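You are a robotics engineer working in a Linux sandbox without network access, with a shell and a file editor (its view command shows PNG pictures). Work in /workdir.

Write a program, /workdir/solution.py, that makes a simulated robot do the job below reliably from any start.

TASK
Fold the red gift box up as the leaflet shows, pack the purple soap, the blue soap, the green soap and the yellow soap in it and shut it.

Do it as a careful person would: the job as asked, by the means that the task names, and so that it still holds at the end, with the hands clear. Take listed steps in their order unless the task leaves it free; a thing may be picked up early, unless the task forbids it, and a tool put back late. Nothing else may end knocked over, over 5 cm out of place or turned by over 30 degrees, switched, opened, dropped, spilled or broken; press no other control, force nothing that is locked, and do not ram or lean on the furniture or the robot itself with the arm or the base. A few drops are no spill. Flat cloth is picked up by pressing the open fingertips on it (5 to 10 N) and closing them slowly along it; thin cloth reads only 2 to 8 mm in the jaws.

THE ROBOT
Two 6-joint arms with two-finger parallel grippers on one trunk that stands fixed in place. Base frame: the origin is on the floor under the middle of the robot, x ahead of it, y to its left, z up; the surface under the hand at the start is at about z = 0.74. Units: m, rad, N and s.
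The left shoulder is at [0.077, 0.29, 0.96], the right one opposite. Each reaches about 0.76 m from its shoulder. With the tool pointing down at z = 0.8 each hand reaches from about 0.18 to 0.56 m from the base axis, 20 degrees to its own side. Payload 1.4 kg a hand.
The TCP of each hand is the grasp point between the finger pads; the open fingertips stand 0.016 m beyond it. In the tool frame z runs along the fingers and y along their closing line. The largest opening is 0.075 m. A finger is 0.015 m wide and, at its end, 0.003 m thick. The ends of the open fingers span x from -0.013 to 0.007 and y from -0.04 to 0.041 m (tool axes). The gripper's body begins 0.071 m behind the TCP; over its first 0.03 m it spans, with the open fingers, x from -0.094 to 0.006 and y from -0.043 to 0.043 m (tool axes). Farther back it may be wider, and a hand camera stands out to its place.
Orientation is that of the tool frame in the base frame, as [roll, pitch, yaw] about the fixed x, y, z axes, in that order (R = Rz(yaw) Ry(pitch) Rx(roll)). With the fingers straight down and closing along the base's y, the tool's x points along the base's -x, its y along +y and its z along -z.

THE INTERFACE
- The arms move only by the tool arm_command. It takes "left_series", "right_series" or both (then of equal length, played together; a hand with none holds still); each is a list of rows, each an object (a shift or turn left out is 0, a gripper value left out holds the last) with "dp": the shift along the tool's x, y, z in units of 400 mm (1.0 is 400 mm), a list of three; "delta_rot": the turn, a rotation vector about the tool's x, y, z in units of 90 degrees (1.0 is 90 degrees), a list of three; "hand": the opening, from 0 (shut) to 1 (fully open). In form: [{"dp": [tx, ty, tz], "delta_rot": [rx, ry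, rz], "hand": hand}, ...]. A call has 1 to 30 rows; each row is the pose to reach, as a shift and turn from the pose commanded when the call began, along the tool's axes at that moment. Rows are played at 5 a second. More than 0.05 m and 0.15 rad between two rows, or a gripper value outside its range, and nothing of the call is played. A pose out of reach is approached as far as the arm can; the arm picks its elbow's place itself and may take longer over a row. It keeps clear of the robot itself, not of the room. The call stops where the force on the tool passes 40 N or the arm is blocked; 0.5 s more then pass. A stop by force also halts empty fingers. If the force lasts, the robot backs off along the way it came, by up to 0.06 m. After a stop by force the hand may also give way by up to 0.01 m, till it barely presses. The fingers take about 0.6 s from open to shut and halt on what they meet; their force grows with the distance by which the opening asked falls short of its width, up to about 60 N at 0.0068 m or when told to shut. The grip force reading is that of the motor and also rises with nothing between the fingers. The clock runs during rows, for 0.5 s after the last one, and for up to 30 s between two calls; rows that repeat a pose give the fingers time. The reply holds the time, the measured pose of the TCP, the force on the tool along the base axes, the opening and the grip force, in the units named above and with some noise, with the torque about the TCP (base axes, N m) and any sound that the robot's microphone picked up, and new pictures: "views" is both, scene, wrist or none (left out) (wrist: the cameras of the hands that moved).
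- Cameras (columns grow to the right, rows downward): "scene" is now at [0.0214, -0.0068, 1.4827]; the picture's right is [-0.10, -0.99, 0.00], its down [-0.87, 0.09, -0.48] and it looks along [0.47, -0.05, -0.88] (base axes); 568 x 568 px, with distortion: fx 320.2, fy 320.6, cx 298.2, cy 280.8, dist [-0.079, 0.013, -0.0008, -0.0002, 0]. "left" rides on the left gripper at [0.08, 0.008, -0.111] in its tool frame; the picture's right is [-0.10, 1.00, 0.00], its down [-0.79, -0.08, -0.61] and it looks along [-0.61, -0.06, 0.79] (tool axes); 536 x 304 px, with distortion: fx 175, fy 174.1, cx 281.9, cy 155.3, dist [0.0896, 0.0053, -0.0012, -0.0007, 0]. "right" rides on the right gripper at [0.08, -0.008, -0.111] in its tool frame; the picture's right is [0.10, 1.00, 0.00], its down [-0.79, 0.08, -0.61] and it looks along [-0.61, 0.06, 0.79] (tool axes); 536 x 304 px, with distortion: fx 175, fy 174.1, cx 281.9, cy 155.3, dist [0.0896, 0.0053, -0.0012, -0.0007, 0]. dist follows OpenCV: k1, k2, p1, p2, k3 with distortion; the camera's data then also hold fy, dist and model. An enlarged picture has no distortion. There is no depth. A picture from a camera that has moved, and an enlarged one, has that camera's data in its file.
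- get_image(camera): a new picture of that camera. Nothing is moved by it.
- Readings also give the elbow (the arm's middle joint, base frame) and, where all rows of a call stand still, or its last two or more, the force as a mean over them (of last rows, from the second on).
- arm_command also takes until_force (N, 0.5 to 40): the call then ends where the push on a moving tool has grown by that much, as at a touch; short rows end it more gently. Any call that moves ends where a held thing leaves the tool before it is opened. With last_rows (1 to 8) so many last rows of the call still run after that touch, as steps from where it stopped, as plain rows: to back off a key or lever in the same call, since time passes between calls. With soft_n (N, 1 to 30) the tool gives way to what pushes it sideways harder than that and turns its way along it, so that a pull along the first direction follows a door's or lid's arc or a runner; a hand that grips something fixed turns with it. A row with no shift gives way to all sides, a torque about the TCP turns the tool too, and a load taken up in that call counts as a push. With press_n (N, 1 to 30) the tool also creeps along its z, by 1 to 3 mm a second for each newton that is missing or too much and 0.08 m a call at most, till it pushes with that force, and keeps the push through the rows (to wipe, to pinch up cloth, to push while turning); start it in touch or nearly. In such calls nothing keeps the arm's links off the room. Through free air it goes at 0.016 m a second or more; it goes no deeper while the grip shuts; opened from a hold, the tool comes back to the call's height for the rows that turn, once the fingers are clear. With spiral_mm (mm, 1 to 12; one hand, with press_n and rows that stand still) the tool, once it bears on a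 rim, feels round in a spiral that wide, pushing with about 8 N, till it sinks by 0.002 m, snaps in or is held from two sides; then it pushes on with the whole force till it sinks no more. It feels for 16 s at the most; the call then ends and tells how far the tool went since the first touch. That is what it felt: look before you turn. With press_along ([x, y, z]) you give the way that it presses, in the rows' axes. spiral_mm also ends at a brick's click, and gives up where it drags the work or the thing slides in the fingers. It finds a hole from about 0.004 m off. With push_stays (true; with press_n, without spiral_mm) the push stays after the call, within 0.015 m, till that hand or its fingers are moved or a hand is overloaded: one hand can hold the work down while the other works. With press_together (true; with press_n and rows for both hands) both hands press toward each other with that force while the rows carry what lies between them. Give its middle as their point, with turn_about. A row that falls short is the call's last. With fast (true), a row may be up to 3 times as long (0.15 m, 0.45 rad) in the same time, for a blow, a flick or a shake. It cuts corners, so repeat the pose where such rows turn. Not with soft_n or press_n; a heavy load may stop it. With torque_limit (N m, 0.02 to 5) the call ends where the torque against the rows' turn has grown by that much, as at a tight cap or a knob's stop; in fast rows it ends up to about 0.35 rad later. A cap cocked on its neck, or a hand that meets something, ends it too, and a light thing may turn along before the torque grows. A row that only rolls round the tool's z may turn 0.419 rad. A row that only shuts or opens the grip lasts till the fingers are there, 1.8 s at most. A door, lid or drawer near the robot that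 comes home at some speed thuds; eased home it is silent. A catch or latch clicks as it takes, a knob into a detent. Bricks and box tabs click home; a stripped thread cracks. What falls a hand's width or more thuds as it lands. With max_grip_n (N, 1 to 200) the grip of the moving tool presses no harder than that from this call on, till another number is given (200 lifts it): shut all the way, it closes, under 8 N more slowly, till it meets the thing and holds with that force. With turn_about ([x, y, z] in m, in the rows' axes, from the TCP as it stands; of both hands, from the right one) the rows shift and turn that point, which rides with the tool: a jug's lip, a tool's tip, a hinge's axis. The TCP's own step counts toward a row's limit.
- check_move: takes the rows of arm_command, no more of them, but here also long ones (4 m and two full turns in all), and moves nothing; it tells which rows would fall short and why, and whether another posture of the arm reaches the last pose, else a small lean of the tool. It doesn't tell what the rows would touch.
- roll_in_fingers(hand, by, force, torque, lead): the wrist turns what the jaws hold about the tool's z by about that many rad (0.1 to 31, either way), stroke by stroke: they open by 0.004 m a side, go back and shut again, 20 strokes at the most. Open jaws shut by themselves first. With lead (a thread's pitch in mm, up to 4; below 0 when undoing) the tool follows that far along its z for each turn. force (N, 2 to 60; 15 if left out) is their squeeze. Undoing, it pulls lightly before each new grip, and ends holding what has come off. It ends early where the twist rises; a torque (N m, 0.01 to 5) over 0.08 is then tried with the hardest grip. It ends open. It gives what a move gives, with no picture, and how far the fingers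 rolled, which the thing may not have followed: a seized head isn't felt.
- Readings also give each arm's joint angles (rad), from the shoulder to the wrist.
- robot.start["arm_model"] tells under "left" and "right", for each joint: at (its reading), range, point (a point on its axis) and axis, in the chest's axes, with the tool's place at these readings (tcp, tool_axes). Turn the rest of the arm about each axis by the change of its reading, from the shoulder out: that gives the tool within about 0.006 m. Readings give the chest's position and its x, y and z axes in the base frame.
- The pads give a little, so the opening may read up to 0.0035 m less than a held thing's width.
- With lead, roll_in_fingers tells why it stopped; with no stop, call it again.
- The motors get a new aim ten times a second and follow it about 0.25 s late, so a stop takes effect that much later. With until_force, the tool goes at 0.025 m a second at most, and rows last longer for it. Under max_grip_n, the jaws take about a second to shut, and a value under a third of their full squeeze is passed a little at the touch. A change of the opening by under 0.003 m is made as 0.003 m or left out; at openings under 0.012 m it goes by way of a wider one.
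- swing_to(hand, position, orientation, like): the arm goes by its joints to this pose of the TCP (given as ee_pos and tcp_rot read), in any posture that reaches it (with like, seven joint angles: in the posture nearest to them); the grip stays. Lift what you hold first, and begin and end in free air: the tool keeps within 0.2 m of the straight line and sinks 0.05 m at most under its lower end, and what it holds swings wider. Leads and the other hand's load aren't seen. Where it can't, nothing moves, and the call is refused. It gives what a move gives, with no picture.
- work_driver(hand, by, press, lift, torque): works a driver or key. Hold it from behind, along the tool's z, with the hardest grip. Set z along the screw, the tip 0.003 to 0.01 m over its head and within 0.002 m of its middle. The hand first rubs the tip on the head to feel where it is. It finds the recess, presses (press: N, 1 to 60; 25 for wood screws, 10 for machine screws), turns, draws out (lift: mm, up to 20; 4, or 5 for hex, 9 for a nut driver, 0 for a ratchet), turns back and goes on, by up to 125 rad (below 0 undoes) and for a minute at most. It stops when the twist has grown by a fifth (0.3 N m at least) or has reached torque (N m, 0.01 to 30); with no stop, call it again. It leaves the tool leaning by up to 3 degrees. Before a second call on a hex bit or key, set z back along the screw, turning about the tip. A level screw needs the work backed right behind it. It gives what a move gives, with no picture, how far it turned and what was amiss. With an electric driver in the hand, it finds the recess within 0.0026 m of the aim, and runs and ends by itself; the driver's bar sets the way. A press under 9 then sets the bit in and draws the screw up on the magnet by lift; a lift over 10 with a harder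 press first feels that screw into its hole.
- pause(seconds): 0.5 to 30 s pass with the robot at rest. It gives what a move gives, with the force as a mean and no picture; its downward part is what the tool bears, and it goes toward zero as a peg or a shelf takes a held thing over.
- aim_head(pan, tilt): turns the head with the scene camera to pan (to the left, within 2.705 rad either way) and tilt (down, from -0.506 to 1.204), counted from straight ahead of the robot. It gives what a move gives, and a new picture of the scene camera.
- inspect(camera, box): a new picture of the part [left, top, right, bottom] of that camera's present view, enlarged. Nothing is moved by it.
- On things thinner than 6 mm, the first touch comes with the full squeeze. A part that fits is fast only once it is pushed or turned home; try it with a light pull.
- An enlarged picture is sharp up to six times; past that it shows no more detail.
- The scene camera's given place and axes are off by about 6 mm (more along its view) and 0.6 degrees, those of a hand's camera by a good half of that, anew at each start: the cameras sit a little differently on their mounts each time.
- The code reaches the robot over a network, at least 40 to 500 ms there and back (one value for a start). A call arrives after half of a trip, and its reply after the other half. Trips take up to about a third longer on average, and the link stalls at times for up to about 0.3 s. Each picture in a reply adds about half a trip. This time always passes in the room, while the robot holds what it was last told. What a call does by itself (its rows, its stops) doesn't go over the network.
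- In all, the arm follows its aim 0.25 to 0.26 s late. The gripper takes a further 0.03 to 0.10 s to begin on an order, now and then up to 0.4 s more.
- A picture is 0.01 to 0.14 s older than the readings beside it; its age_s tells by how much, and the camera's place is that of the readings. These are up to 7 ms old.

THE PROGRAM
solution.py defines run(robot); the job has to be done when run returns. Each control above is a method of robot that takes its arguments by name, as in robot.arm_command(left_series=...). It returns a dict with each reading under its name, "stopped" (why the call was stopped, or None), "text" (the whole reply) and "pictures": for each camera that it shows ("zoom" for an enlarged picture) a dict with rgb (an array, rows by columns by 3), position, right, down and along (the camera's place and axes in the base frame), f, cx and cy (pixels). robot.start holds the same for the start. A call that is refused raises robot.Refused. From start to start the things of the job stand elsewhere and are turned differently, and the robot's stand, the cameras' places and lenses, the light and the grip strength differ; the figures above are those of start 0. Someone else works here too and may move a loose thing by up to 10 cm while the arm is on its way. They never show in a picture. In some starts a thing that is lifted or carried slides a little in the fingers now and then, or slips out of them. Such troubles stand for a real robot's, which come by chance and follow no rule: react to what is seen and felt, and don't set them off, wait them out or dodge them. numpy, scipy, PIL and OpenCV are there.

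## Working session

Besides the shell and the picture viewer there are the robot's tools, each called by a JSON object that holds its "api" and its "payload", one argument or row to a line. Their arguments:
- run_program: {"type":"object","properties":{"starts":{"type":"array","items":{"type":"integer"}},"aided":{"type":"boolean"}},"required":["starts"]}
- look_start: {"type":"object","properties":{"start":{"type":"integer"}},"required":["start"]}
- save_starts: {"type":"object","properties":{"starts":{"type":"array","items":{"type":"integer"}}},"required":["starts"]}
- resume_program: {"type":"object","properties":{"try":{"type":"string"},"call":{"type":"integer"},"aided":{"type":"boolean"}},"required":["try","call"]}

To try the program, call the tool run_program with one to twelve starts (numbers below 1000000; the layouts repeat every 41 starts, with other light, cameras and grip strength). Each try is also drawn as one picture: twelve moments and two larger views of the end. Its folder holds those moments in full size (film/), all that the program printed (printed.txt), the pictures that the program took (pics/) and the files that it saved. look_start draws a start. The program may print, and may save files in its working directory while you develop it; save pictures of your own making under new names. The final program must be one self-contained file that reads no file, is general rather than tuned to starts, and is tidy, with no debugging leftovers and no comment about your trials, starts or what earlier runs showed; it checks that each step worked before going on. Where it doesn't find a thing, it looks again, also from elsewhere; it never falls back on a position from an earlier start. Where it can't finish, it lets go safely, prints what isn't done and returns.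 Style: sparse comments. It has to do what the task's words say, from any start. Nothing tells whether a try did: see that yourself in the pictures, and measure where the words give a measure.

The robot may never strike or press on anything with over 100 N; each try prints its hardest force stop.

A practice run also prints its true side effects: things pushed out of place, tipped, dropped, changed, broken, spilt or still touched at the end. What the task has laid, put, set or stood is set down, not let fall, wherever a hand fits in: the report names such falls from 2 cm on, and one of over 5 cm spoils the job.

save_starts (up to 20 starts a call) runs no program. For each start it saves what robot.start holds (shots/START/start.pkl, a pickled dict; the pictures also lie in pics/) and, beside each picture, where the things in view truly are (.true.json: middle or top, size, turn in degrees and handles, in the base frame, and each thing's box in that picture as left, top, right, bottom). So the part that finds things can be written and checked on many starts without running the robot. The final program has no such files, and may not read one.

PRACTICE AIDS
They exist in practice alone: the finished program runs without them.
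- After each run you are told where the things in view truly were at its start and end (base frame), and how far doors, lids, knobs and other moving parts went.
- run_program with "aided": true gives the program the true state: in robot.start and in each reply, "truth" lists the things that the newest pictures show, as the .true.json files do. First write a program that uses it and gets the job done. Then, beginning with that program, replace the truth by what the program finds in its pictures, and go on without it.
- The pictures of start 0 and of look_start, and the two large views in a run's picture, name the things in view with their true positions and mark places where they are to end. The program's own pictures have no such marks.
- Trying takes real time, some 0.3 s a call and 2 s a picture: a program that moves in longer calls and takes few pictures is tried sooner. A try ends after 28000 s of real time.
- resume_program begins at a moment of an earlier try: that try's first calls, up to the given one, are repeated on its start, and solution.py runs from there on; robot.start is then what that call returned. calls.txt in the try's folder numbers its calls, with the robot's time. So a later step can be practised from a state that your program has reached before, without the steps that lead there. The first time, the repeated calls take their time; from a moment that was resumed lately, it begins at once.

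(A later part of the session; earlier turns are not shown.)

```bash
cd /workdir && cat src/d_room.py src/e_camera.py src/f_see.py
```

```text
SOAP = MM * np.array([68, 44, 21])
TOP = pose([0, 0, TABLE - 0.1]), np.array([2, 2, 0.1])
PLATE = pose([0.054, 0, 0.815]), np.array([0.114, 0.41, 0.042])
MOUNTS = [(pose([0.06, y, 0.9]), np.array([0.05, 0.05, 0.06])) for y in (-0.3, 0.3)]
ROBOT_BLOCKS = [PLATE, (pose([0, 0, 0.8]), np.array([0.045, 0.045, 0.75]))] + MOUNTS


def distances(P, blocks):
    """Signed distance of each point to the nearest block."""
    points = P.reshape(-1, 3).T
    near = np.ones(points.shape[1])
    for T, half in blocks:
        x, y, z = np.abs(T[:3, :3].T @ points - (T[:3, 3] @ T[:3, :3])[:, None]) - half[:, None]
        outside = np.sqrt(np.maximum(x, 0) ** 2 + np.maximum(y, 0) ** 2 + np.maximum(z, 0) ** 2)
        near = np.minimum(near, outside + np.minimum(np.maximum(np.maximum(x, y), z), 0))
    return near.reshape(P.shape[:-1])


def apart(P, radii, Q, others):
    d = dot(P, P)[..., None] + dot(Q, Q)[..., None, :] - 2 * P @ np.swapaxes(Q, -1, -2)
    return (np.sqrt(np.maximum(d, 0)) - radii[:, None] - others).min((-1, -2))


def off_things(P, blocks, touching):
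    """Room between a hand or arm and these blocks. With touching, the fingertips may meet them."""
    spare = distances(P, blocks) - RADII[:P.shape[-2]]
    spare[..., N_FINGERS:] -= 0.006
    if touching:
        spare[..., ENDS] = 1
    return spare.min(-1)


def off_itself(P):
    body = (distances(P[..., :-4, :], ROBOT_BLOCKS) - RADII[:-4] - 0.006).min(-1)
    return np.minimum(body, apart(P[..., :N_HAND, :], RADII[:N_HAND], P[..., -7:, :], RADII[-7:]) - 0.005)


def off_arm(P, other):
    return apart(P, RADII, other, RADII) - 0.008


class Room:
    """What the arms have to keep clear of. The edge's x axis points onto the table."""

    def __init__(self):
        self.edge, self.deep, self.ends = None, None, None
        self.fixtures, self.leaflet = [], []
        self.soaps = {}

    def depth(self, P):
        """How far these points are from falling off the table."""
        x, y, _ = np.moveaxis(apply(inv(self.edge), P), -1, 0)
        return np.minimum.reduce([x, self.deep - x, y - self.ends[0], self.ends[1] - y])

    def soap_blocks(self, without=()):
        return [(T, SOAP / 2) for name, T in self.soaps.items() if name not in without]

    def off_fixtures(self, P):
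        return (distances(P, self.fixtures) - RADII - 0.015).min(-1)

    def clearance(self, P, box=None, others=(), without=(), touching=False):
        things = [TOP] + (box.blocks(without) if box else []) + self.soap_blocks(without)
        return np.minimum.reduce([off_things(P, things, touching), self.off_fixtures(P), off_itself(P)]
                                 + [off_arm(P, other) for other in others])


def find_way(start, goal, spare, margin, rng):
    """A list of postures from start to goal between which nothing is in the way, or None."""
    margin = min(margin, spare(np.array([start, goal])).min() - 0.001)

    def free(a, b):
        steps = int(np.abs((b - a) * [1, 1, 0.7, 0.6, 0.5, 0.3]).max() / 0.02) + 2
        return (spare(np.linspace(a, b, steps)) > margin).all()

    low = np.maximum(np.minimum(start, goal) - 0.7, LOW + 0.1)
    high = np.minimum(np.maximum(start, goal) + 0.7, HIGH - 0.1)
    low[2], low[4], high[4] = max(low[2], 0.6), max(low[4], 0.35), min(high[4], 2.8)
    if free(start, goal):
        return [start, goal]
    trees = [[[start]], [[goal]]]
    for attempt in range(500):
        mine, theirs = trees[attempt % 2], trees[1 - attempt % 2]
        aim = rng.uniform(low, high)
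        way = min(mine, key=lambda w: np.linalg.norm(w[-1] - aim))
        aim = way[-1] + (aim - way[-1]) * min(1, rng.uniform(0.2, 0.8) / np.linalg.norm(aim - way[-1]))
        if not free(way[-1], aim):
            continue
        mine.append(way + [aim])
        back = min(theirs, key=lambda w: np.linalg.norm(w[-1] - aim))
        if free(aim, back[-1]):
            way = (way + [aim] + back[::-1])[::-1 if attempt % 2 else 1]
            short = way[:1]
            while len(way) > 1:
                way = way[next(i for i in range(len(way) - 1, 0, -1) if i == 1 or free(way[0], way[i])):]
                short.append(way[0])
            return short
    return None


HUES = {"purple": -57, "blue": -140, "green": 128, "yellow": 78}


def camera_pose(picture):
    R = Rotation.from_matrix(np.c_[picture["right"], picture["down"], picture["along"]]).as_matrix()
    return pose(picture["position"], R)


def white_of(picture):
    """The colour in which a camera shows the walls and the floor, which are grey."""
    pixels = picture["rgb"][::4, ::4].reshape(-1, 3) + 4.0
    pixels = pixels[(pixels.sum(1) > np.percentile(pixels.sum(1), 50)) & (pixels.max(1) < 254)]
    tint = np.log(pixels / pixels[:, 1:2])
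    tint = tint[np.abs(tint - np.median(tint, 0)).max(1) < 0.08]
    return np.exp(np.median(tint, 0)) if len(tint) else np.ones(3)


def fill(canvas, polygons, value):
    cv2.fillPoly(canvas, np.int32(np.clip(polygons, -9000, 9000) * 16 + 0.5), value, shift=4)


def fill_hull(canvas, pixels, value):
    fill(canvas, cv2.convexHull(np.float32(pixels))[None, :, 0], value)


def block_points(T, half, count=2):
    return apply(T, every(*[np.linspace(-1, 1, count)] * 3).T * half)


class View:
    """A picture with the pose that its camera is believed to have, and what the robot leaves free of it."""

    def __init__(self, picture, T, white, balls=()):
        self.T = T
        self.f = np.array([picture["f"], picture.get("fy", picture["f"])])
        self.centre = np.array([picture["cx"], picture["cy"]])
        self.dist = np.zeros(5) if picture.get("dist") is None else np.array(picture["dist"], float)
        self.rgb = np.float32((cv2.GaussianBlur(np.float32(picture["rgb"]), (0, 0), 0.6) + 3) / white)
        self.size = np.array(self.rgb.shape[1::-1])
        black = cv2.morphologyEx(np.uint8((self.rgb.max(-1) < 70) & (np.abs(self.tints) < 0.35).all(-1)), cv2.MORPH_OPEN, np.ones((5, 5)))
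        self.free = 1 - cv2.dilate(black, np.ones((5, 5)))
        around = np.arange(12)[:, None] * np.pi / 6
        for *middle, radius in balls:
            ray, radius = middle - T[:3, 3], radius + 0.004
            if ray @ T[:3, 2] > 0.01 and ray @ ray > 1.5 * radius ** 2:
                x, y, _ = frame(ray, T[:3, 0]).T * radius / np.sqrt(1 - radius ** 2 / (ray @ ray))
                fill_hull(self.free, self.project(middle + x * np.cos(around) + y * np.sin(around)), 0)
        self.cover((shifted(PLATE[0], 0.028 * UP), PLATE[1] - [0.005, 0.005, 0.035]), *MOUNTS)

    def canvas(self):
        return np.zeros(self.size[::-1], np.uint8)

    def cover(self, *blocks):
        for block in blocks:
            P = block_points(*block, 9)
            P = P[(P - self.T[:3, 3]) @ self.T[:3, 2] > 0.02]
            if len(P):
                fill_hull(self.free, self.project(P), 0)
        return self

    def project(self, P, T=None):
        T = self.T if T is None else T
        local = (np.asarray(P, float) - T[:3, 3]) @ T[:3, :3]
        x, y = np.moveaxis(local[..., :2] / np.maximum(local[..., 2:], 0.004), -1, 0)
        k1, k2, p1, p2, k3 = self.dist
        r2 = np.minimum(x * x + y * y, 4)
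        s = 1 + r2 * (k1 + r2 * (k2 + r2 * k3))
        return np.stack([x * s + 2 * p1 * x * y + p2 * (r2 + 2 * x * x),
                         y * s + p1 * (r2 + 2 * y * y) + 2 * p2 * x * y], -1) * self.f + self.centre

    def on_plane(self, pixels, z):
        xy = (np.asarray(pixels, float).reshape(-1, 1, 2) - self.centre) / self.f
        xy = cv2.undistortPoints(xy, np.eye(3), self.dist)[:, 0]
        rays = np.c_[xy, np.ones(len(xy))] @ self.T[:3, :3].T
        return self.T[:3, 3] + rays * ((z - self.T[2, 3]) / np.minimum(rays[:, 2:], -1e-3))

    def at(self, image, P):
        """What an image of this view holds at a grid of points; 0 where they aren't seen."""
        return cv2.remap(np.float32(image * self.free), np.float32(self.project(P)), None, cv2.INTER_LINEAR)

    @cached_property
    def tints(self):
        return np.log(self.rgb[..., :2] / self.rgb[..., 1:])

    @cached_property
    def red(self):
        """How surely each pixel shows the card's red face. Thin lines, as of a cut edge, count double."""
        pale = np.exp(-self.tints[..., 0])
        pale = 2 * pale - cv2.morphologyEx(pale, cv2.MORPH_OPEN, np.ones((7, 7)))
        return np.clip((0.74 - pale) / 0.28, 0, 1) * (self.tints[..., 1] > -0.45)

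    def coloured(self, name):
        strengths = self.tints @ np.array([(np.cos(hue * DEG), np.sin(hue * DEG)) for hue in (HUES[name], 10, *HUES.values())]).T
        return (strengths[..., 0] >= np.maximum(0.5, strengths.max(-1))) & (self.rgb.max(-1) > 35)

    def inside(self, pixels):
        return ((pixels > 0) & (pixels < self.size - 1)).all(-1)

    def shape(self, P):
        canvas = self.canvas()
        fill_hull(canvas, self.project(P), 255)
        return canvas


def hidden(eye, P, balls):
    middles = balls[:, :3] - eye
    return (dot(middles, middles)[:, None] - (middles @ unit(P - eye).T) ** 2 < balls[:, 3:] ** 2).any(0)
def rim_pieces(step=0.012):
    """Short pieces of the panels' outlines: the panel, both ends in its axes, and whether the card is cut there."""
    pieces = []
    for i, name in enumerate(PANELS):
        creases = [JOINT[other] for other in CREASES if PANELS[other][0] == name] + [np.eye(4)] * (name != "base")
        for a, b in zip(OUTLINE[name], np.roll(OUTLINE[name], -1, 0)):
            cut = all(np.abs(apply(inv(J), [a, b])[:, 0]).max() > 1e-4 for J in creases)
            P = np.linspace(a, b, int(np.linalg.norm(b - a) / step) + 2)
            pieces += [(i, ends, cut) for ends in zip(P, P[1:])]
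    return (np.array(v) for v in zip(*pieces))


RIM_PANEL, RIM_ENDS, RIM_CUT = rim_pieces()
RIM_FACES = RIM_ENDS[:, [0, 1, 1, 0]] + HALF_CARD * np.outer([1, 1, -1, -1], UP)
RIM_OUT = np.cross(unit(RIM_ENDS[:, 1] - RIM_ENDS[:, 0]), UP)
SLOTS = MM * np.array([[(s * x, y, 1.5) for x, y in ((32, -81.5), (68, -81.5), (68, -77.5), (32, -77.5))] for s in (1, -1)])
MIDDLES, HALVES = (np.array(v) for v in zip(*[(T[:3, 3], half) for T, half in EXTENT.values()]))


def rim_faces(F):
    return RIM_FACES @ np.swapaxes(F[RIM_PANEL, :3, :3], 1, 2) + F[RIM_PANEL, None, :3, 3]


def rim_of(box):
    return rim_faces(np.array(list(box.frames.values()))).mean(1)


def drawn(view, box, T=None):
    """Where a camera should see red: on the card's faces, but not on its cut edges."""
    T = view.T if T is None else T
    F, eye = np.array(list(box.frames.values())), T[:3, 3]
    faces = np.r_[rim_faces(F), apply(box.T, SLOTS)]
    pixels, canvas = view.project(faces, T), view.canvas()
    eyes = ((eye - F[:, :3, 3])[:, None] @ F[:, :3, :3])[:, 0]
    facing = dot(eyes[RIM_PANEL] - RIM_ENDS[:, 0], RIM_OUT) > 0
    for i, above in enumerate(eyes[:, 2] > 0):
        fill(canvas, pixels[None, :-2][:, RIM_PANEL == i, 0 if above else 3], 255)
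    fill(canvas, pixels[:-2][facing & ~RIM_CUT], 255)
    bare = np.r_[facing & RIM_CUT, True, True]
    spots = (faces[bare].mean(1) - F[:, None, :3, 3]) @ F[:, :3, :3]
    rays = eyes[:, None] - spots
    share = -spots[..., 2:] / (rays[..., 2:] + 1e-9)
    covers = (share[..., 0] > 1e-4) & (np.abs(spots + share * rays - MIDDLES[:, None]) < HALVES[:, None]).all(-1)
    fill(canvas, pixels[bare][~covers.any(0)], 70)
    return canvas


def coarse(image, scale):
    small = cv2.resize(image, None, fx=1 / scale, fy=1 / scale, interpolation=cv2.INTER_AREA)
    return cv2.GaussianBlur(np.float32(small), (5, 5), 0.8).ravel()


class Match:
    """Compares drawings with what some views show."""

    def __init__(self, views, shown):
        self.views = views
        self.shown = [np.uint8(255 * image * view.free) for view, image in zip(views, shown)]

    def look(self, drawings, scale):
        return np.concatenate([coarse(image * view.free, scale) for view, image in zip(self.views, drawings)]) / 255

    def costs(self, candidates, scale):
        shown = self.look(self.shown, scale)
        return np.array([((self.look(drawings, scale) - shown) ** 2).sum() * scale ** 2 for drawings in candidates])

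    def drawings(self, box):
        return [drawn(view, box) for view in self.views]

    def best(self, boxes):
        return boxes[np.argmin(self.costs(map(self.drawings, boxes), 4))]

    def fit(self, draw, spread, step, scales, x=None):
        """The numbers for which the drawings match best. A step is what moves them by about a pixel."""
        x = np.zeros(len(spread)) if x is None else x
        for scale in scales:
            shown, drawings = self.look(self.shown, scale), draw(x)
            J = [self.look(draw(x + d), scale) - self.look(draw(x - d), scale) for d in np.diag(step) * scale / 2]
            fatter = self.look([cv2.morphologyEx(d, cv2.MORPH_GRADIENT, np.ones((3, 3))) for d in drawings], scale)
            J = np.r_[J * (spread / step / scale)[:, None], fatter[None] / 3]
            solve = np.linalg.solve(J @ J.T + np.eye(len(J)) / scale, np.c_[J, np.eye(len(J)) / scale])
            for _ in range(2):
                x = x - (solve @ np.r_[self.look(drawings, scale) - shown, x / spread, 0])[:-1] * spread
                drawings = draw(x)
        return x

    def misfit(self, drawings):
        """The share of the drawings' outlines along which the views show something else."""
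        wrong = length = 0
        for view, shown, image in zip(self.views, self.shown, drawings):
            inside = np.uint8(image > 127)
            line = cv2.morphologyEx(inside, cv2.MORPH_GRADIENT, np.ones((2, 2))) * cv2.erode(view.free, np.ones((7, 7))) > 0
            unlike = cv2.morphologyEx(inside ^ np.uint8(shown > 127), cv2.MORPH_OPEN, np.ones((3, 3)))
            wrong, length = wrong + cv2.dilate(unlike, np.ones((5, 5)))[line].sum(), length + line.sum()
        return (wrong + 30) / (length + 30)


def red_in(*views):
    return Match(views, [view.red for view in views])


def slid(T, x):
    return nudged(T, np.r_[x[:2], 0, 0, 0, x[2]])


def fit_box(match, box, loose, scales):
    """Refines the base's pose and the angles, each as freely as loose says."""
    def changed(x):
        angles = {name: max(box.angles[name] + turn, -60 * ("ear" in name)) for name, turn in zip(loose, x[3:])}
        return box.but(angles, slid(box.T, x))

    spread = np.r_[0.03, 0.03, 0.2, list(loose.values())]
    step = np.r_[MM, MM, 0.005, [{"back": 0.4, "lid": 0.5, "front": 0.8}.get(name, 1.5) for name in loose]]
    return changed(match.fit(lambda x: match.drawings(changed(x)), spread, step, scales))


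def fit_camera(view, box, shift, swing, scales):
    """The camera's true pose, found from the box in its picture, and how badly that fits."""
    middle = view.T[:3, 3] + 0.8 * (view.T[2, 3] - TABLE) * view.T[:3, 2]

    def moved(x):
        return shifted(nudged(view.T, x), (turn(x[3:]) - np.eye(3)) @ (view.T[:3, 3] - middle))

    match = red_in(view)
    x = match.fit(lambda x: [drawn(view, box, moved(x))], np.repeat([shift, swing], 3), np.repeat([MM, 0.008], 3), scales)
    return moved(x), match.misfit([drawn(view, box, moved(x))])


GRID = 0.005
PLAN = np.stack(np.meshgrid(np.arange(-0.3, 1.1, GRID), np.arange(-1, 1, GRID), [TABLE], indexing="ij"), -1)[:, :, 0]


def search_box(view, box, turns):
    """Where on the table the box, turned by one of these angles, covers most red."""
    shown, best = view.at(2 * view.red - 1, PLAN), (-np.inf, None)
    patch = np.stack(np.meshgrid(*[np.arange(-72, 73) * GRID] * 2, [-HALF_CARD], indexing="ij"), -1)[:, :, 0] + box.T[:3, 3]
    for angle in turns:
        turned = box.but(T=slid(box.T, [0, 0, angle]))
        shadow = np.zeros(patch.shape[:2], np.uint8)
        for block in turned.blocks():
            fill_hull(shadow, (view.on_plane(view.project(block_points(*block)), TABLE) - patch[0, 0])[:, 1::-1] / GRID, 1)
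        score = cv2.filter2D(shown, -1, np.float32(shadow), borderType=cv2.BORDER_CONSTANT)
        if score.max() > best[0]:
            best = (score.max(), pose(PLAN.reshape(-1, 3)[np.argmax(score)] + HALF_CARD * UP, turned.T[:3, :3]))
    return box.but(T=best[1])


def search_angles(match, box, names):
    """The few likeliest sets of angles for these panels."""
    step = (3, 6, 11)[len(names) - 1]
    grid = every(*[np.arange(-51 * ("ear" in name), 120 if len(names) == 1 else 100, step) for name in names]).T
    boxes = [box] + [box.but(zip(names, angles)) for angles in grid]
    costs = match.costs(map(match.drawings, boxes), 4)
    costs[1:] += 0.3 * np.abs(grid - [box.angles[name] for name in names]).sum(1)
    return [boxes[k] for k in np.argsort(costs)[:len(names)]]


CHAINS = ("front", "rim", "inner"), ("back", "lid")


def find_box(view, box, earlier):
    """The box as the view shows it, and how badly that fits. Some panels may still stand as they did earlier."""
    match = red_in(view)
    box = match.best([box.but(earlier), box])
    box = match.best([fit_box(match, X, {}, (16, 8, 4)) for X in (box, search_box(view, box, np.arange(-4, 5) * 0.1))])
    groups = [next((chain for chain in CHAINS if name in chain), (name,)) for name in earlier]
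    for group in sorted(set(groups), key=groups.index):
        box = match.best([fit_box(match, X, dict.fromkeys(group, 8), (8, 4)) for X in search_angles(match, box, group)])
    box = fit_box(match, box, {name: 5 if name in earlier else 2 for name in CREASES if name in earlier or box.angles[name]}, (4, 2, 2))
    return box, match.misfit(match.drawings(box))


def wood_in(view, box):
    """Where the view shows the table's top, which has the colour that is seen around the blank."""
    blank = cv2.dilate(drawn(view, box), np.ones((5, 5))) > 0
    around = (cv2.dilate(np.uint8(blank), np.ones((41, 41))) > 0) & ~blank & (view.free > 0) & (view.tints[..., 1] > 0.08)
    tint, light = np.median(view.tints[around], 0), view.rgb[..., 0] / np.median(view.rgb[around, 0])
    share = view.tints @ tint / (tint @ tint)
    like = (np.abs(share - 1.3) < 0.75) & (np.linalg.norm(view.tints - share[..., None] * tint, axis=-1) < 0.1) & (light > 0.4)
    like = cv2.morphologyEx(np.uint8(like & ~blank) * view.free, cv2.MORPH_OPEN, np.ones((3, 3)))
    count, parts = cv2.connectedComponents(like)
    near = [k for k in range(1, count) if (around & (parts == k)).sum() > 30]
    far = [k for k in range(1, count) if (parts == k).sum() > 300 and np.median(light[parts == k]) > 0.8]
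    rim = (cv2.erode(like, np.ones((3, 3))) < like) & (cv2.erode(view.free * ~blank, np.ones((5, 5))) > 0)
    return np.isin(parts, near), np.isin(parts, near + far), rim


def find_table(view, box, room):
    """Notes the table's front edge and its size. Returns where the view shows its top."""
    near, wood, rim = wood_in(view, box)
    P, everywhere, rim = (view.on_plane(np.argwhere(mask)[:, ::-1], TABLE) for mask in (near, wood, rim & wood))

    def straightness(R):
        return sum((np.unique(np.floor(rim @ way / 0.005 + phase), return_counts=True)[1] ** 2).sum()
                   for way in R.T[:2] for phase in (0, 0.5))

    R = max(turn(np.arange(0, 90, 0.25)[:, None] * DEG * UP), key=straightness)
    R = min((R @ turn(k * np.pi / 2 * UP) for k in range(4)), key=lambda R: np.ptp(everywhere @ R[:, 0]) - 0.01 * (box.T[:3, 3] @ R[:, 0]))
    front, back = np.percentile(P @ R[:, 0], [0.05, 99.95])
    along = (everywhere @ R)[np.abs(everywhere @ R[:, 0] - (front + back) / 2) < (back - front) / 2, 1]
    room.edge, room.deep, room.ends = pose(R[:, 0] * (front + 0.003) + TABLE * UP, R), back - front, (along.min(), along.max())
    return wood


def leaflet_block(foot, thickness):
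    return foot @ pose(R=turn(34 * DEG * EY)) @ pose([thickness / 2, 0, 0.165]), np.array([thickness / 2, 0.21, 0.165])


def find_leaflet(view, box, room, wood):
    """The middle of the leaflet's foot, from the gap that it leaves in the table's top."""
    view.free *= (view.shape(apply(room.edge, every((0.1, room.deep - 0.01), room.ends, (0,)).T)) > 0) & (drawn(view, box) == 0)
    match = Match([view], [~wood])

    def draw(foot):
        return [view.shape(block_points(*leaflet_block(foot, 0.004)))]

    feet = room.edge @ pose(every(np.arange(0.2, room.deep - 0.08, 0.02), np.arange(*room.ends, 0.03), (0,)).T)
    foot = feet[np.argmin(match.costs(map(draw, feet), 4))]
    return slid(foot, match.fit(lambda x: draw(slid(foot, x)), np.array([0.03, 0.03, 0.03]), np.array([0.003, 0.003, 0.01]), (4, 2, 1)))


def level(T, height):
    return pose(np.r_[T[:2, 3], height + SOAP[2] / 2], frame(UP, T[:3, 0]))


def in_tray(box, T):
    return np.abs(apply(inv(box.T), T[:3, 3])[:2]).max() < 0.085


def find_soap(view, name, box, room, about=None):
    """Where the view shows this soap lying flat, and how badly that fits."""
    shown = cv2.morphologyEx(np.uint8(view.coloured(name)) * view.free, cv2.MORPH_OPEN, np.ones((2, 2)))
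    pixels = np.argwhere(shown)[:, ::-1]
    P = view.on_plane(pixels, TABLE + 0.8 * SOAP[2]) if len(pixels) else np.zeros((0, 3))
    likely = room.depth(P) > 0.012 if about is None else np.linalg.norm(P - about, axis=1) < 0.06
    area = likely * (np.linalg.norm(P - view.T[:3, 3], axis=1) / view.f[0]) ** 2
    if area.sum() < 0.15 * SOAP[0] * SOAP[1]:
        return None, np.inf
    middle = max(P[likely][spaced(likely.sum(), 40)], key=lambda p: area[np.linalg.norm(P - p, axis=1) < 0.04].sum())
    near = np.linalg.norm(P - middle, axis=1) < 0.075
    shown[:] = 0
    fill_hull(shown, pixels[near], 1)
    middle, match = pose((P[near].min(0) + P[near].max(0)) / 2), Match([view], [shown])

    def draw(T):
        return [view.shape(block_points(T, SOAP / 2 - 0.7 * MM))]

    options = [slid(level(middle, TABLE + 2 * HALF_CARD * in_tray(box, middle)), [0, 0, k * np.pi / 12]) for k in range(12)]
    size = np.sqrt(shown.sum() / 250)
    scales = [2 ** max(0, round(np.log2(size * k))) for k in (1.5, 0.75, 0.4)]
    fits = [slid(T, match.fit(lambda x: draw(slid(T, x)), np.array([0.03, 0.03, 0.5]), np.array([0.003, 0.003, 0.1]) / size, scales))
            for T in np.array(options)[np.argsort(match.costs(map(draw, options), scales[0]))[:3]]]
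    costs = match.costs(map(draw, fits), scales[-1])
    return fits[np.argmin(costs)], costs.min() / shown.sum()
```

```bash
cd /workdir && cat src/g_rig.py src/i_plan.py src/j_eyes.py
```

```text
class Rig:
    """Moves the hands to true poses and keeps them clear of the room."""

    def __init__(self, robot):
        self.robot, self.reply = robot, robot.start
        self.arm = {hand: Arm(hand, robot.start) for hand in SIDE}
        self.asked = {hand: self.arm[hand].read(robot.start) for hand in SIDE}
        self.opening = {hand: robot.start[hand + "_opening"] for hand in SIDE}
        self.trim = {hand: np.zeros(3) for hand in SIDE}
        self.room, self.box, self.clicks = Room(), None, 0
        self.white = {camera: white_of(picture) for camera, picture in robot.start["pictures"].items()}
        self.scene, self.skew, self.last_look = None, np.eye(4), None
        self.rng = np.random.default_rng(0)

    def call(self, name, **arguments):
        reply = getattr(self.robot, name)(**arguments)
        if "left_ee_pos" in reply:
            self.reply = reply
        self.clicks += str(reply.get("heard", "")).count("click")
        return reply

    def where(self, hand):
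        """A load bends the joints further than their readings show."""
        arm = self.arm[hand]
        read = arm.read(self.reply)
        bent = joints(hand, self.asked[hand]) - joints(hand, read)
        return arm.at(arm.solve(arm.true(read)) - UNSEEN_GIVE * bent)

    def aim(self, hand):
        return shifted(self.arm[hand].true(self.asked[hand]), -self.trim[hand])

    def posture(self, hand):
        return self.arm[hand].solve(self.where(hand))

    def width(self, hand):
        return self.reply[hand + "_opening"]

    def body(self, hand):
        return spheres(hand, self.posture(hand), self.width(hand))

    def balls(self):
        return np.concatenate([np.c_[self.body(hand), RADII] for hand in SIDE])

    def loaded(self, hand, T, force, torque=(0, 0, 0)):
        """The pose to ask for so that the soft arm, standing at T, exerts this force and torque."""
        q = self.arm[hand].solve(T)
        return self.arm[hand].at(q + give(hand, q, np.concatenate(np.broadcast_arrays(force, torque), -1)))

    def force_for(self, hand, T, shift):
        """The change of force that moves the fingertips so far."""
        return np.linalg.solve((self.loaded(hand, T, 0.1 * np.eye(3)) - self.loaded(hand, T, 0 * UP))[:, :3, 3], 0.1 * shift)

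    def rows(self, hand, steps):
        start, out = self.asked[hand] @ inv(TIP), []
        for T, opening in steps:
            step = inv(start) @ T @ inv(TIP)
            out.append({"dp": (step[:3, 3] / 0.4).tolist(), "delta_rot": (rotvec(step) / (np.pi / 2)).tolist(),
                        "hand": float(np.clip(opening / JAWS, 0, 1))})
        return out

    def play(self, paths, **options):
        """Plays lists of poses, or of (pose, opening), for one hand or both. Tells whether all went through."""
        steps = {hand: [(self.asked[hand], self.opening[hand])] for hand in paths}
        for row in zip(*paths.values()):
            goals = {hand: item if isinstance(item, tuple) else (item, steps[hand][-1][1])
                     for hand, item in zip(paths, row)}
            ways = {hand: gap(steps[hand][-1][0], self.arm[hand].order(shifted(T, self.trim[hand])))
                    for hand, (T, _) in goals.items()}
            n = int(max(max(np.linalg.norm(d[:3]) / 0.046, np.linalg.norm(d[3:]) / 0.145) for d in ways.values())) + 1
            for hand, d in ways.items():
                steps[hand] += [(nudged(steps[hand][-1][0], d * (i + 1) / n), goals[hand][1]) for i in range(n)]
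        first, tries = 1, 0
        while first < max(map(len, steps.values())):
            part = {hand: steps[hand][first:first + 30] for hand in paths}
            leads = {hand: between(self.asked[hand], part[hand][0][0], 0.047, 0.147) for hand in paths}
            extra = max(map(len, leads.values())) - 1
            for hand in paths:
                lead = [leads[hand][min(i, len(leads[hand]) - 1)] for i in range(extra)]
                part[hand] = ([(T, part[hand][0][1]) for T in lead] + part[hand])[:30]
            reply = self.call("arm_command", **{h + "_series": self.rows(h, part[h]) for h in paths}, **options)
            cut = reply["stopped"] or "out of reach" in reply["text"] or "now the measured" in reply["text"]
            for hand in paths:
                self.asked[hand], self.opening[hand] = part[hand][-1]
                if cut:
                    self.asked[hand] = self.arm[hand].read(reply)
            slip = re.search(r"row (\d+) [^\n]*held thing left", reply["text"])
            if slip and tries < 4:
                first, tries = first + max(0, int(slip[1]) - 1 - extra), tries + 1
            elif cut:
                return False
            else:
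                first += 30 - extra
        return True

    def move(self, hand, T, opening=None, step=0.04, rest=0, **options):
        opening = self.opening[hand] if opening is None else opening
        path = between(self.aim(hand), T, step, min(step * 5, 0.14)) + [T] * rest
        return self.play({hand: [(T, opening) for T in path]}, **options)

    def merit(self, hand, poses, opening, box=None, alone=False, without=(), touching=False):
        """Millimetres of room to spare for each pose."""
        q = self.arm[hand].solve(poses)
        merit = leeway(self.arm[hand].asked(q))
        able = merit > 0
        if not able.any():
            return merit
        others = [] if alone else [self.body(OTHER[hand])]
        spare = self.room.clearance(spheres(hand, q[able], opening), box or self.box, others, without, touching)
        merit[able] = np.minimum(merit[able], spare / MM)
        return merit

    def travel(self, hand, T, opening=None):
        """Goes to T by a clear way, and notes how far the arm sags there."""
        opening = self.opening[hand] if opening is None else opening
        arm, other = self.arm[hand], self.body(OTHER[hand])
        widest = max(opening, self.width(hand))
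        start, goal = arm.solve(self.aim(hand)), arm.solve(T)

        def spare(q):
            P = spheres(hand, q, widest)
            ahead = dot(P[:, N_HAND + 2] - P[:, -1], unit(P[:, -1] - [0.06, 0.3 * SIDE[hand], 0.96]))
            return np.minimum(self.room.clearance(P, self.box, [other]), ahead - 0.06)

        for margin in (0.02, 0.008, 0.0):
            way = find_way(start, goal, spare, margin, self.rng)
            if way:
                break
        else:
            raise Failed(f"there is no clear way for the {hand} hand")
        path = []
        for a, b in zip(way, way[1:]):
            poses = arm.at(np.linspace(a, b, 80))
            last = poses[0]
            for this, following in zip(poses, poses[1:]):
                d = gap(last, following)
                if np.linalg.norm(d[:3]) > 0.045 or np.linalg.norm(d[3:]) > 0.14:
                    path.append(this)
                    last = this
            path.append(poses[-1])
        self.trim[hand] *= UP
        arrived = self.play({hand: [(pose, opening) for pose in path]})
        if arrived:
            self.trim[hand] = np.clip(self.trim[hand] + (T - self.where(hand))[:3, 3], -0.012, 0.012) * UP
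        return arrived

    def stand_aside(self, *hands):
        """Takes the hands where they hide least of the work from the head's camera."""
        sights = np.concatenate([self.box.corners()] + [np.tile(T[:3, 3], (5, 1)) for T in self.room.soaps.values()])
        for hand in hands or sorted(SIDE, key=lambda hand: -self.where(hand)[2, 3]):
            way, reach, z = every(np.arange(-10, 100, 15) * DEG, (0.16, 0.22, 0.28), (0.95, 1.02, 1.09))
            out = np.c_[np.cos(way), SIDE[hand] * np.sin(way), 0 * way]
            poses = pose([0.06, 0.3 * SIDE[hand], 0] + out * reach[:, None] + UP * z[:, None], frame(-UP, -out))
            q = self.arm[hand].solve(poses)
            hides = [hidden(self.scene.T[:3, 3], sights, np.c_[P, RADII + 0.03]).mean() for P in spheres(hand, q, JAWS)]
            merit = self.merit(hand, poses, JAWS)
            value = np.minimum(merit, 15) - 200 * (merit < 2) - 100 * np.array(hides) - 9 * (np.abs(way) < 0.3)
            best = np.argmax(value - 4 * np.abs(q - self.posture(hand)).max(1))
            if np.abs(q[best] - self.posture(hand)).max() > 0.1:
                self.travel(hand, poses[best])

    def back_off(self, *hands):
        """Lets go and lifts the hands straight up from wherever they have got to."""
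        for hand in hands:
            T = self.where(hand)
            opening = min(JAWS, self.width(hand) + 0.012) if self.width(hand) > 0.002 else 0
            self.play({hand: [(T, opening)] * 3 + [shifted(backed(T, d), 2 * d * UP) for d in (0.005, 0.012, 0.02)]},
                      max_grip_n=200)
AMPLE, GOOD = 15, 5
BULK = np.r_[N_FINGERS - 4, N_FINGERS + np.array([1, 7, 9, 10]), N_HAND + np.array([0, 2, 4, 6])]


def loads_at(place, loads):
    return np.concatenate([loads[..., :3] @ place[:3, :3].T, loads[..., 3:] @ place[:3, :3].T], -1)


def in_reach(rig, hand, path, place, steps):
    """The ways of a path that the hand can reach: their numbers, merits, postures and postures to ask for."""
    arm = rig.arm[hand]
    poses = place @ path.poses[:, steps]
    q = arm.solve(poses)
    off_edge = np.where(poses[..., 2, 3] < TABLE + 0.012, rig.room.depth(poses[..., :3, 3]) / MM - 8, 99)
    merit = np.minimum(path.spare, np.minimum(leeway(arm.asked(q)), off_edge).min(1))
    ways = np.flatnonzero(merit > 0)
    q = q[ways]
    asked = q + give(hand, q, loads_at(place, path.loads[ways][:, steps]))
    strain = np.linalg.norm((arm.at(asked) - poses[ways])[..., :3, 3], axis=-1)
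    return ways, np.minimum(merit[ways], np.minimum(leeway(arm.asked(asked)), (0.095 - strain) * 500).min(1)), q, asked


def in_the_clear(rig, hand, path, place, steps, most, soaps, moving=()):
    """The best of those ways, rated also for what the arm might run into, with their spheres."""
    ways, merit, q, asked = in_reach(rig, hand, path, place, steps)
    wrist = links(hand, q)[0] @ np.r_[WRIST, 1]
    near = np.minimum(distances(wrist[..., :3], rig.room.fixtures + ROBOT_BLOCKS).min(1) / MM - 40, merit)
    best = np.argsort(-np.minimum(near, AMPLE) - 0.3 * path.liking[ways])[:most]
    best = best[near[best] > 0]
    ways, merit = ways[best], merit[best]
    true, asked = (spheres(hand, p[best], path.openings[steps]) for p in (q, asked))
    spare = np.minimum.reduce([rig.room.off_fixtures(true), off_itself(true), off_itself(asked) + 0.003])
    if soaps:
        spare = np.minimum(spare, 2 * off_things(true, soaps, False))
    for i, step in enumerate(steps):
        arm = true[:, i, N_HAND:] - place[:3, 3]
        blocks = [TOP] + path.boxes[step].blocks(moving)
        spare[:, i] = np.minimum(spare[:, i], (distances(arm @ place[:3, :3], blocks) - LINK_RADII - 0.008).min(-1))
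    merit = np.minimum(merit, spare.min(1) / MM)
    return tuple(v[merit > 0] for v in (ways, merit, true, asked))


def box_fits(room, corners, place):
    """Millimetres between the box and the fixtures, or by which it is safely on the table."""
    clear = distances(apply(place, corners), room.fixtures + ROBOT_BLOCKS[1:]).min() / MM
    return min(clear, room.depth(place[:3, 3]) / MM - 75)


def best_pair(liking, merit, arms, i, j, rounds):
    """Of the pairs of ways i and j, the best once the room between the arms is counted in."""
    (true_a, asked_a), (true_b, asked_b) = arms
    merit = np.minimum(merit, apart(asked_a[:, :, BULK][i], RADII[BULK], asked_b[:, :, BULK][j], RADII[BULK]).min(1) / MM - 11)
    order = np.argsort(-(merit + liking))
    order, best = order[merit[order] > 0], (-9, 0)
    for k in np.array_split(order[:20 * rounds], rounds):
        if not len(k) or merit[k[0]] + liking[k[0]] < best[0] + 1:
            break
        for P, Q, margin in ((true_a, true_b, 8), (asked_a, asked_b, 5)):
            merit[k] = np.minimum(merit[k], apart(P[i[k]], RADII, Q[j[k]], RADII).min(1) / MM - margin)
        best = max(best, max(zip(np.where(merit[k] > 0, merit[k] + liking[k], -9), k)))
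    return best


def best_way(rig, job, place, soaps=(), thorough=False):
    """Score, working hand, and the numbers of its way and of the helper's."""
    best = (-9, None, 0, 0)
    limit = min(AMPLE, box_fits(rig.room, job.corners, place))
    steps = np.union1d(spaced(len(job.work.boxes), 24), job.keys) if thorough else job.keys
    care = 3 if thorough else 1
    for hand in SIDE if limit > 0 else ():
        a, merit_a, *arm_a = in_the_clear(rig, hand, job.work, place, steps, 30 * care, soaps, job.moving)
        if not len(a) or (np.minimum(merit_a, limit) + job.work.liking[a]).max() < best[0]:
            continue
        b, merit_b, *arm_b = in_the_clear(rig, OTHER[hand], job.helper, place, steps, 80 * care, soaps)
        i, j = np.nonzero(np.abs(job.work.line[a, None] - job.helper.line[b]) < 0.025)
        liking = job.work.liking[a[i]] + job.helper.liking[b[j]]
        merit = np.minimum(np.minimum(merit_a[i], merit_b[j]), limit)
        keep = np.argsort(-(merit + liking))[:900 * care]
        i, j = i[keep], j[keep]
        score, k = best_pair(liking[keep], merit[keep], (arm_a, arm_b), i, j, 4 * care ** 2)
        if score > best[0]:
            best = (score, hand, a[i[k]], b[j[k]])
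    return best


def places_around(room, box, turnable):
    """Places for the box on a grid over the table, and what it costs to get there."""
    start = apply(inv(room.edge), box.T[:3, 3])
    square = np.arctan2(-room.edge[1, 0], -room.edge[0, 0])
    square += np.pi * (abs(wrap(box.yaw - square)) > np.pi / 2)
    yaws = square + np.arange(-45, 46, 11.25) * DEG if turnable else [box.yaw]
    depth, along, yaw = every(np.arange(0.095, 0.31, 0.025), start[1] + np.arange(-8, 9) * 0.045, yaws)
    places = pose(apply(room.edge, np.c_[depth, along, 0 * depth]) * [1, 1, 0], turn(yaw[:, None] * UP))
    cost = np.hypot(depth - start[0], along - start[1]) / 0.06 + np.abs(wrap(yaw - box.yaw)) / 0.5
    near = np.linalg.norm(places[:, :2, 3] - [0.25, 0], axis=1) < 0.48
    return places[near], cost[near]


def find_place(rig, jobs, box, soaps=(), allowed=None):
    """The place that suits the next job, and as many as can be of those after it."""
    places, cost = places_around(rig.room, box, can_turn(box))
    value = np.full(len(places), -99.0)
    for k in np.argsort(cost):
        if cost[k] > 10 + 3 * min(len(jobs) - 1, 3) - value.max():
            break
        if allowed and not allowed(places[k]):
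            continue
        score = best_way(rig, jobs[0], places[k], soaps)[0]
        value[k] = min(score, 10) - cost[k] - 20 * (score < 0)
        for job in jobs[1:4] if score > 4 and value[k] + 9 > value.max() else ():
            if best_way(rig, job, places[k], soaps)[0] < GOOD + 1:
                break
            value[k] += 3
    best = (-99, None)
    for k in np.argsort(-value)[:12]:
        if value[k] < max(best[0], -25):
            break
        quick, sure = (min(best_way(rig, jobs[0], places[k], soaps, thorough)[0], 10) for thorough in (False, True))
        if sure > 0 and value[k] + sure - quick > best[0]:
            best = (value[k] + sure - quick, places[k])
    return best[1]


def can_turn(box):
    return max(box.angles["side+"], box.angles["side-"]) > 55
def view_of(rig, camera, picture=None):
    picture = picture or rig.call("get_image", camera=camera)["pictures"][camera]
    T = rig.arm[camera].camera(rig.arm[camera].read(rig.reply)) if camera in SIDE else camera_pose(picture) @ rig.skew
    return View(picture, T, rig.white[camera], rig.balls()).cover(*rig.room.leaflet)


def close_view(rig, P):
    """An enlarged picture of these points from the head's camera."""
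    pixels = rig.scene.project(P)
    low, high = pixels.min(0), pixels.max(0)
    half = np.clip((high - low).max() / 2 + 18, 48, rig.scene.size.min() / 2)
    middle = np.clip((low + high) / 2, half, rig.scene.size - half)
    reply = rig.call("inspect", camera="scene", box=np.r_[middle - half, middle + half].astype(int).tolist())
    return view_of(rig, "scene", reply["pictures"]["zoom"])


def survey(rig):
    """Finds the blank, the table and the leaflet, and sets the head's camera right by the blank."""
    for hand in SIDE:
        for way in (rig.posture(hand)[0], -1.4):
            rig.travel(hand, rig.arm[hand].at([way, -0.45, 1.8, 1.42, np.pi / 2, 0]))
    pan, tilt = rig.robot.start["head pan, tilt"]
    for swing in (0, 0.45, -0.45, 0.9, -0.9):
        if swing:
            rig.call("aim_head", pan=pan + swing, tilt=tilt)
        rig.scene = view_of(rig, "scene")
        match = red_in(rig.scene)
        box = fit_box(match, search_box(rig.scene, Box(HOME), np.arange(72) * 5 * DEG), {}, (8, 4, 2, 1))
        if match.misfit(match.drawings(box)) < 0.3:
            break
    else:
        raise Failed("the red gift box is not to be seen")
    view = close_view(rig, box.corners())
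    rig.skew = inv(view.T) @ fit_camera(view, box, 0.008, 0.01, (4, 2, 1, 1))[0]
    rig.box, rig.scene.T, room = box, rig.scene.T @ rig.skew, rig.room
    foot = find_leaflet(rig.scene, box, room, find_table(rig.scene, box, room))
    room.leaflet = [leaflet_block(foot, 0.02)]
    room.fixtures = [leaflet_block(foot, 0.2), (room.edge @ pose([room.deep + 0.1, 0, 0]), np.array([0.1, 2, 2]))]


def see_box(rig, earlier=()):
    """Looks where the box is now, and how the panels stand whose earlier angles are given."""
    for attempt in range(3):
        rig.stand_aside()
        before = rig.box
        framed = np.r_[before.corners(), before.but(earlier).corners()]
        view = close_view(rig, framed)
        rig.last_look = framed, view.red + 1 - view.free
        rig.box, misfit = find_box(view.cover(*rig.room.soap_blocks()), before, earlier)
        if misfit > 0.45:
            rig.box = search_box(view_of(rig, "scene"), before, np.arange(72) * 5 * DEG)
        if np.abs(gap(before.T, rig.box.T)[:2]).max() < 0.025:
            return


def box_still_there(rig):
    """Whether no red shows where the last look at the box found none."""
    framed, red = rig.last_look
    new = (close_view(rig, framed).red > 0.8) & (cv2.dilate(np.float32(red), np.ones((5, 5))) < 0.3)
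    return cv2.morphologyEx(np.uint8(new), cv2.MORPH_OPEN, np.ones((3, 3))).sum() < 150


def views_of_soaps(rig, missing):
    """Views that may show the missing soaps: where they were last, the whole table, and then from the hands."""
    room = rig.room
    if room.soaps:
        yield close_view(rig, np.concatenate([block_points(T, SOAP) for T in room.soaps.values()]))
    unseen = PLAN[::8, ::8].reshape(-1, 3)
    unseen = unseen[(room.depth(unseen) > 0) & (distances(unseen, room.fixtures) > 0.02)]
    for hand in (None, "left", "right", "left", "right"):
        if hand:
            spots = np.array([room.soaps[name][:3, 3] for name in missing if name in room.soaps] or unseen)
            poses, share = looks_at(rig, hand, spots, [0.35, 0, TABLE + 0.17], [0.25, 0.5, 0.06])
            if not len(poses) or not rig.travel(hand, poses[np.argmax(share + rig.rng.uniform(0, 0.2, len(share)))], JAWS):
                continue
            yield view_of(rig, hand)
            rig.stand_aside(hand)
        view = view_of(rig, "scene")
        spots = [T[:3, 3] for T, _ in (find_soap(view, name, rig.box, room) for name in missing) if T is not None]
        if spots:
            yield close_view(rig, np.concatenate([block_points(pose(p), SOAP) for p in spots]))


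def see_soaps(rig):
    missing, best = set(HUES), {}
    for count, view in enumerate(views_of_soaps(rig, missing)):
        view.cover(*[block for block in rig.box.blocks() if block[0][2, 3] > TABLE + 0.012 and abs(block[0][2, 2]) < 0.9])
        for name in sorted(missing):
            T, misfit = find_soap(view, name, rig.box, rig.room)
            if misfit < best.get(name, np.inf):
                rig.room.soaps[name], best[name] = T, misfit
            if best.get(name, np.inf) < 0.12 + 0.3 * count:
                missing.remove(name)
        if not missing:
            break
    if missing - set(best):
        raise Failed(f"the {min(missing - set(best))} soap is not to be seen")


def look(rig, earlier=()):
    see_box(rig, earlier)
    see_soaps(rig)


def soap_offset(rig, name, hand):
    """The small move that takes the soap from where it was seen to where the hand's camera has it; or None."""
    T = rig.room.soaps[name]
    seen, misfit = find_soap(view_of(rig, hand), name, rig.box, rig.room, T[:3, 3])
    if seen is None or np.linalg.norm(gap(T, seen)[:2]) > 0.022:
        return None
    d = gap(T, seen)
    return slid(T, [*d[:2], wrap(d[5], np.pi)]) @ inv(T) if misfit < 0.12 else np.eye(4)


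def looks_at(rig, hand, P, middle, spread):
    """Free poses of a hand over the table, and the share of these points that its camera takes in from each."""
    arm, view = rig.arm[hand], view_of(rig, hand)
    poses = pose(middle + rig.rng.uniform(-1, 1, (2500, 3)) * spread, leaning(rig.rng, 2500, 50))
    poses = poses[rig.merit(hand, poses, JAWS) > 20]
    pixels = np.array([view.project(P, T @ arm.mount) for T in poses]).reshape(len(poses), len(P), 2)
    return poses, (view.inside(pixels) & ~((pixels[..., 1] > 130) & (np.abs(pixels[..., 0] - 280) < 140))).mean(1)


def viewpoints(rig, hand, count):
    """Postures as unlike each other as can be from which the hand's camera sees much of the blank."""
    poses, share = looks_at(rig, hand, rim_of(rig.box), rig.box.point(0, 0, 100), [0.16, 0.2, 0.047])
    poses = poses[share > min(0.4, 0.7 * share.max())]
    Q = rig.arm[hand].solve(poses)
    chosen = [np.argmin(np.abs(Q - rig.posture(hand)).max(1))]
    while len(chosen) < count:
        chosen.append(np.argmax(np.linalg.norm((Q[:, None] - Q[chosen]) * [2, 2, 1, 1, 1, 0.6], axis=-1).min(1)))
    tour = chosen[:1]
    while len(tour) < len(set(chosen)):
        tour.append(min(set(chosen) - set(tour), key=lambda k: np.abs(Q[k] - Q[tour[-1]]).max()))
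    return poses[tour]


def calibrate(rig, hand):
    """Learns an arm's errors from how its camera sees the blank."""
    arm = rig.arm[hand]
    for attempt in range(3):
        arm.views, arm.errors = [], 0 * arm.errors
        for T in viewpoints(rig, hand, 8):
            rig.travel(hand, T, JAWS)
            view = view_of(rig, hand).cover(*rig.room.soap_blocks())
            seen, misfit = fit_camera(view, rig.box, 0.015, 0.06, (16, 16, 8, 8, 4, 2, 1, 1))
            if misfit < 0.15:
                arm.learn(arm.read(rig.reply), seen)
        rig.stand_aside(hand)
        if not box_still_there(rig):
            look(rig)
        elif len(arm.views) > 3:
            return
    raise Failed(f"the {hand} hand's camera does not show the blank well")
```

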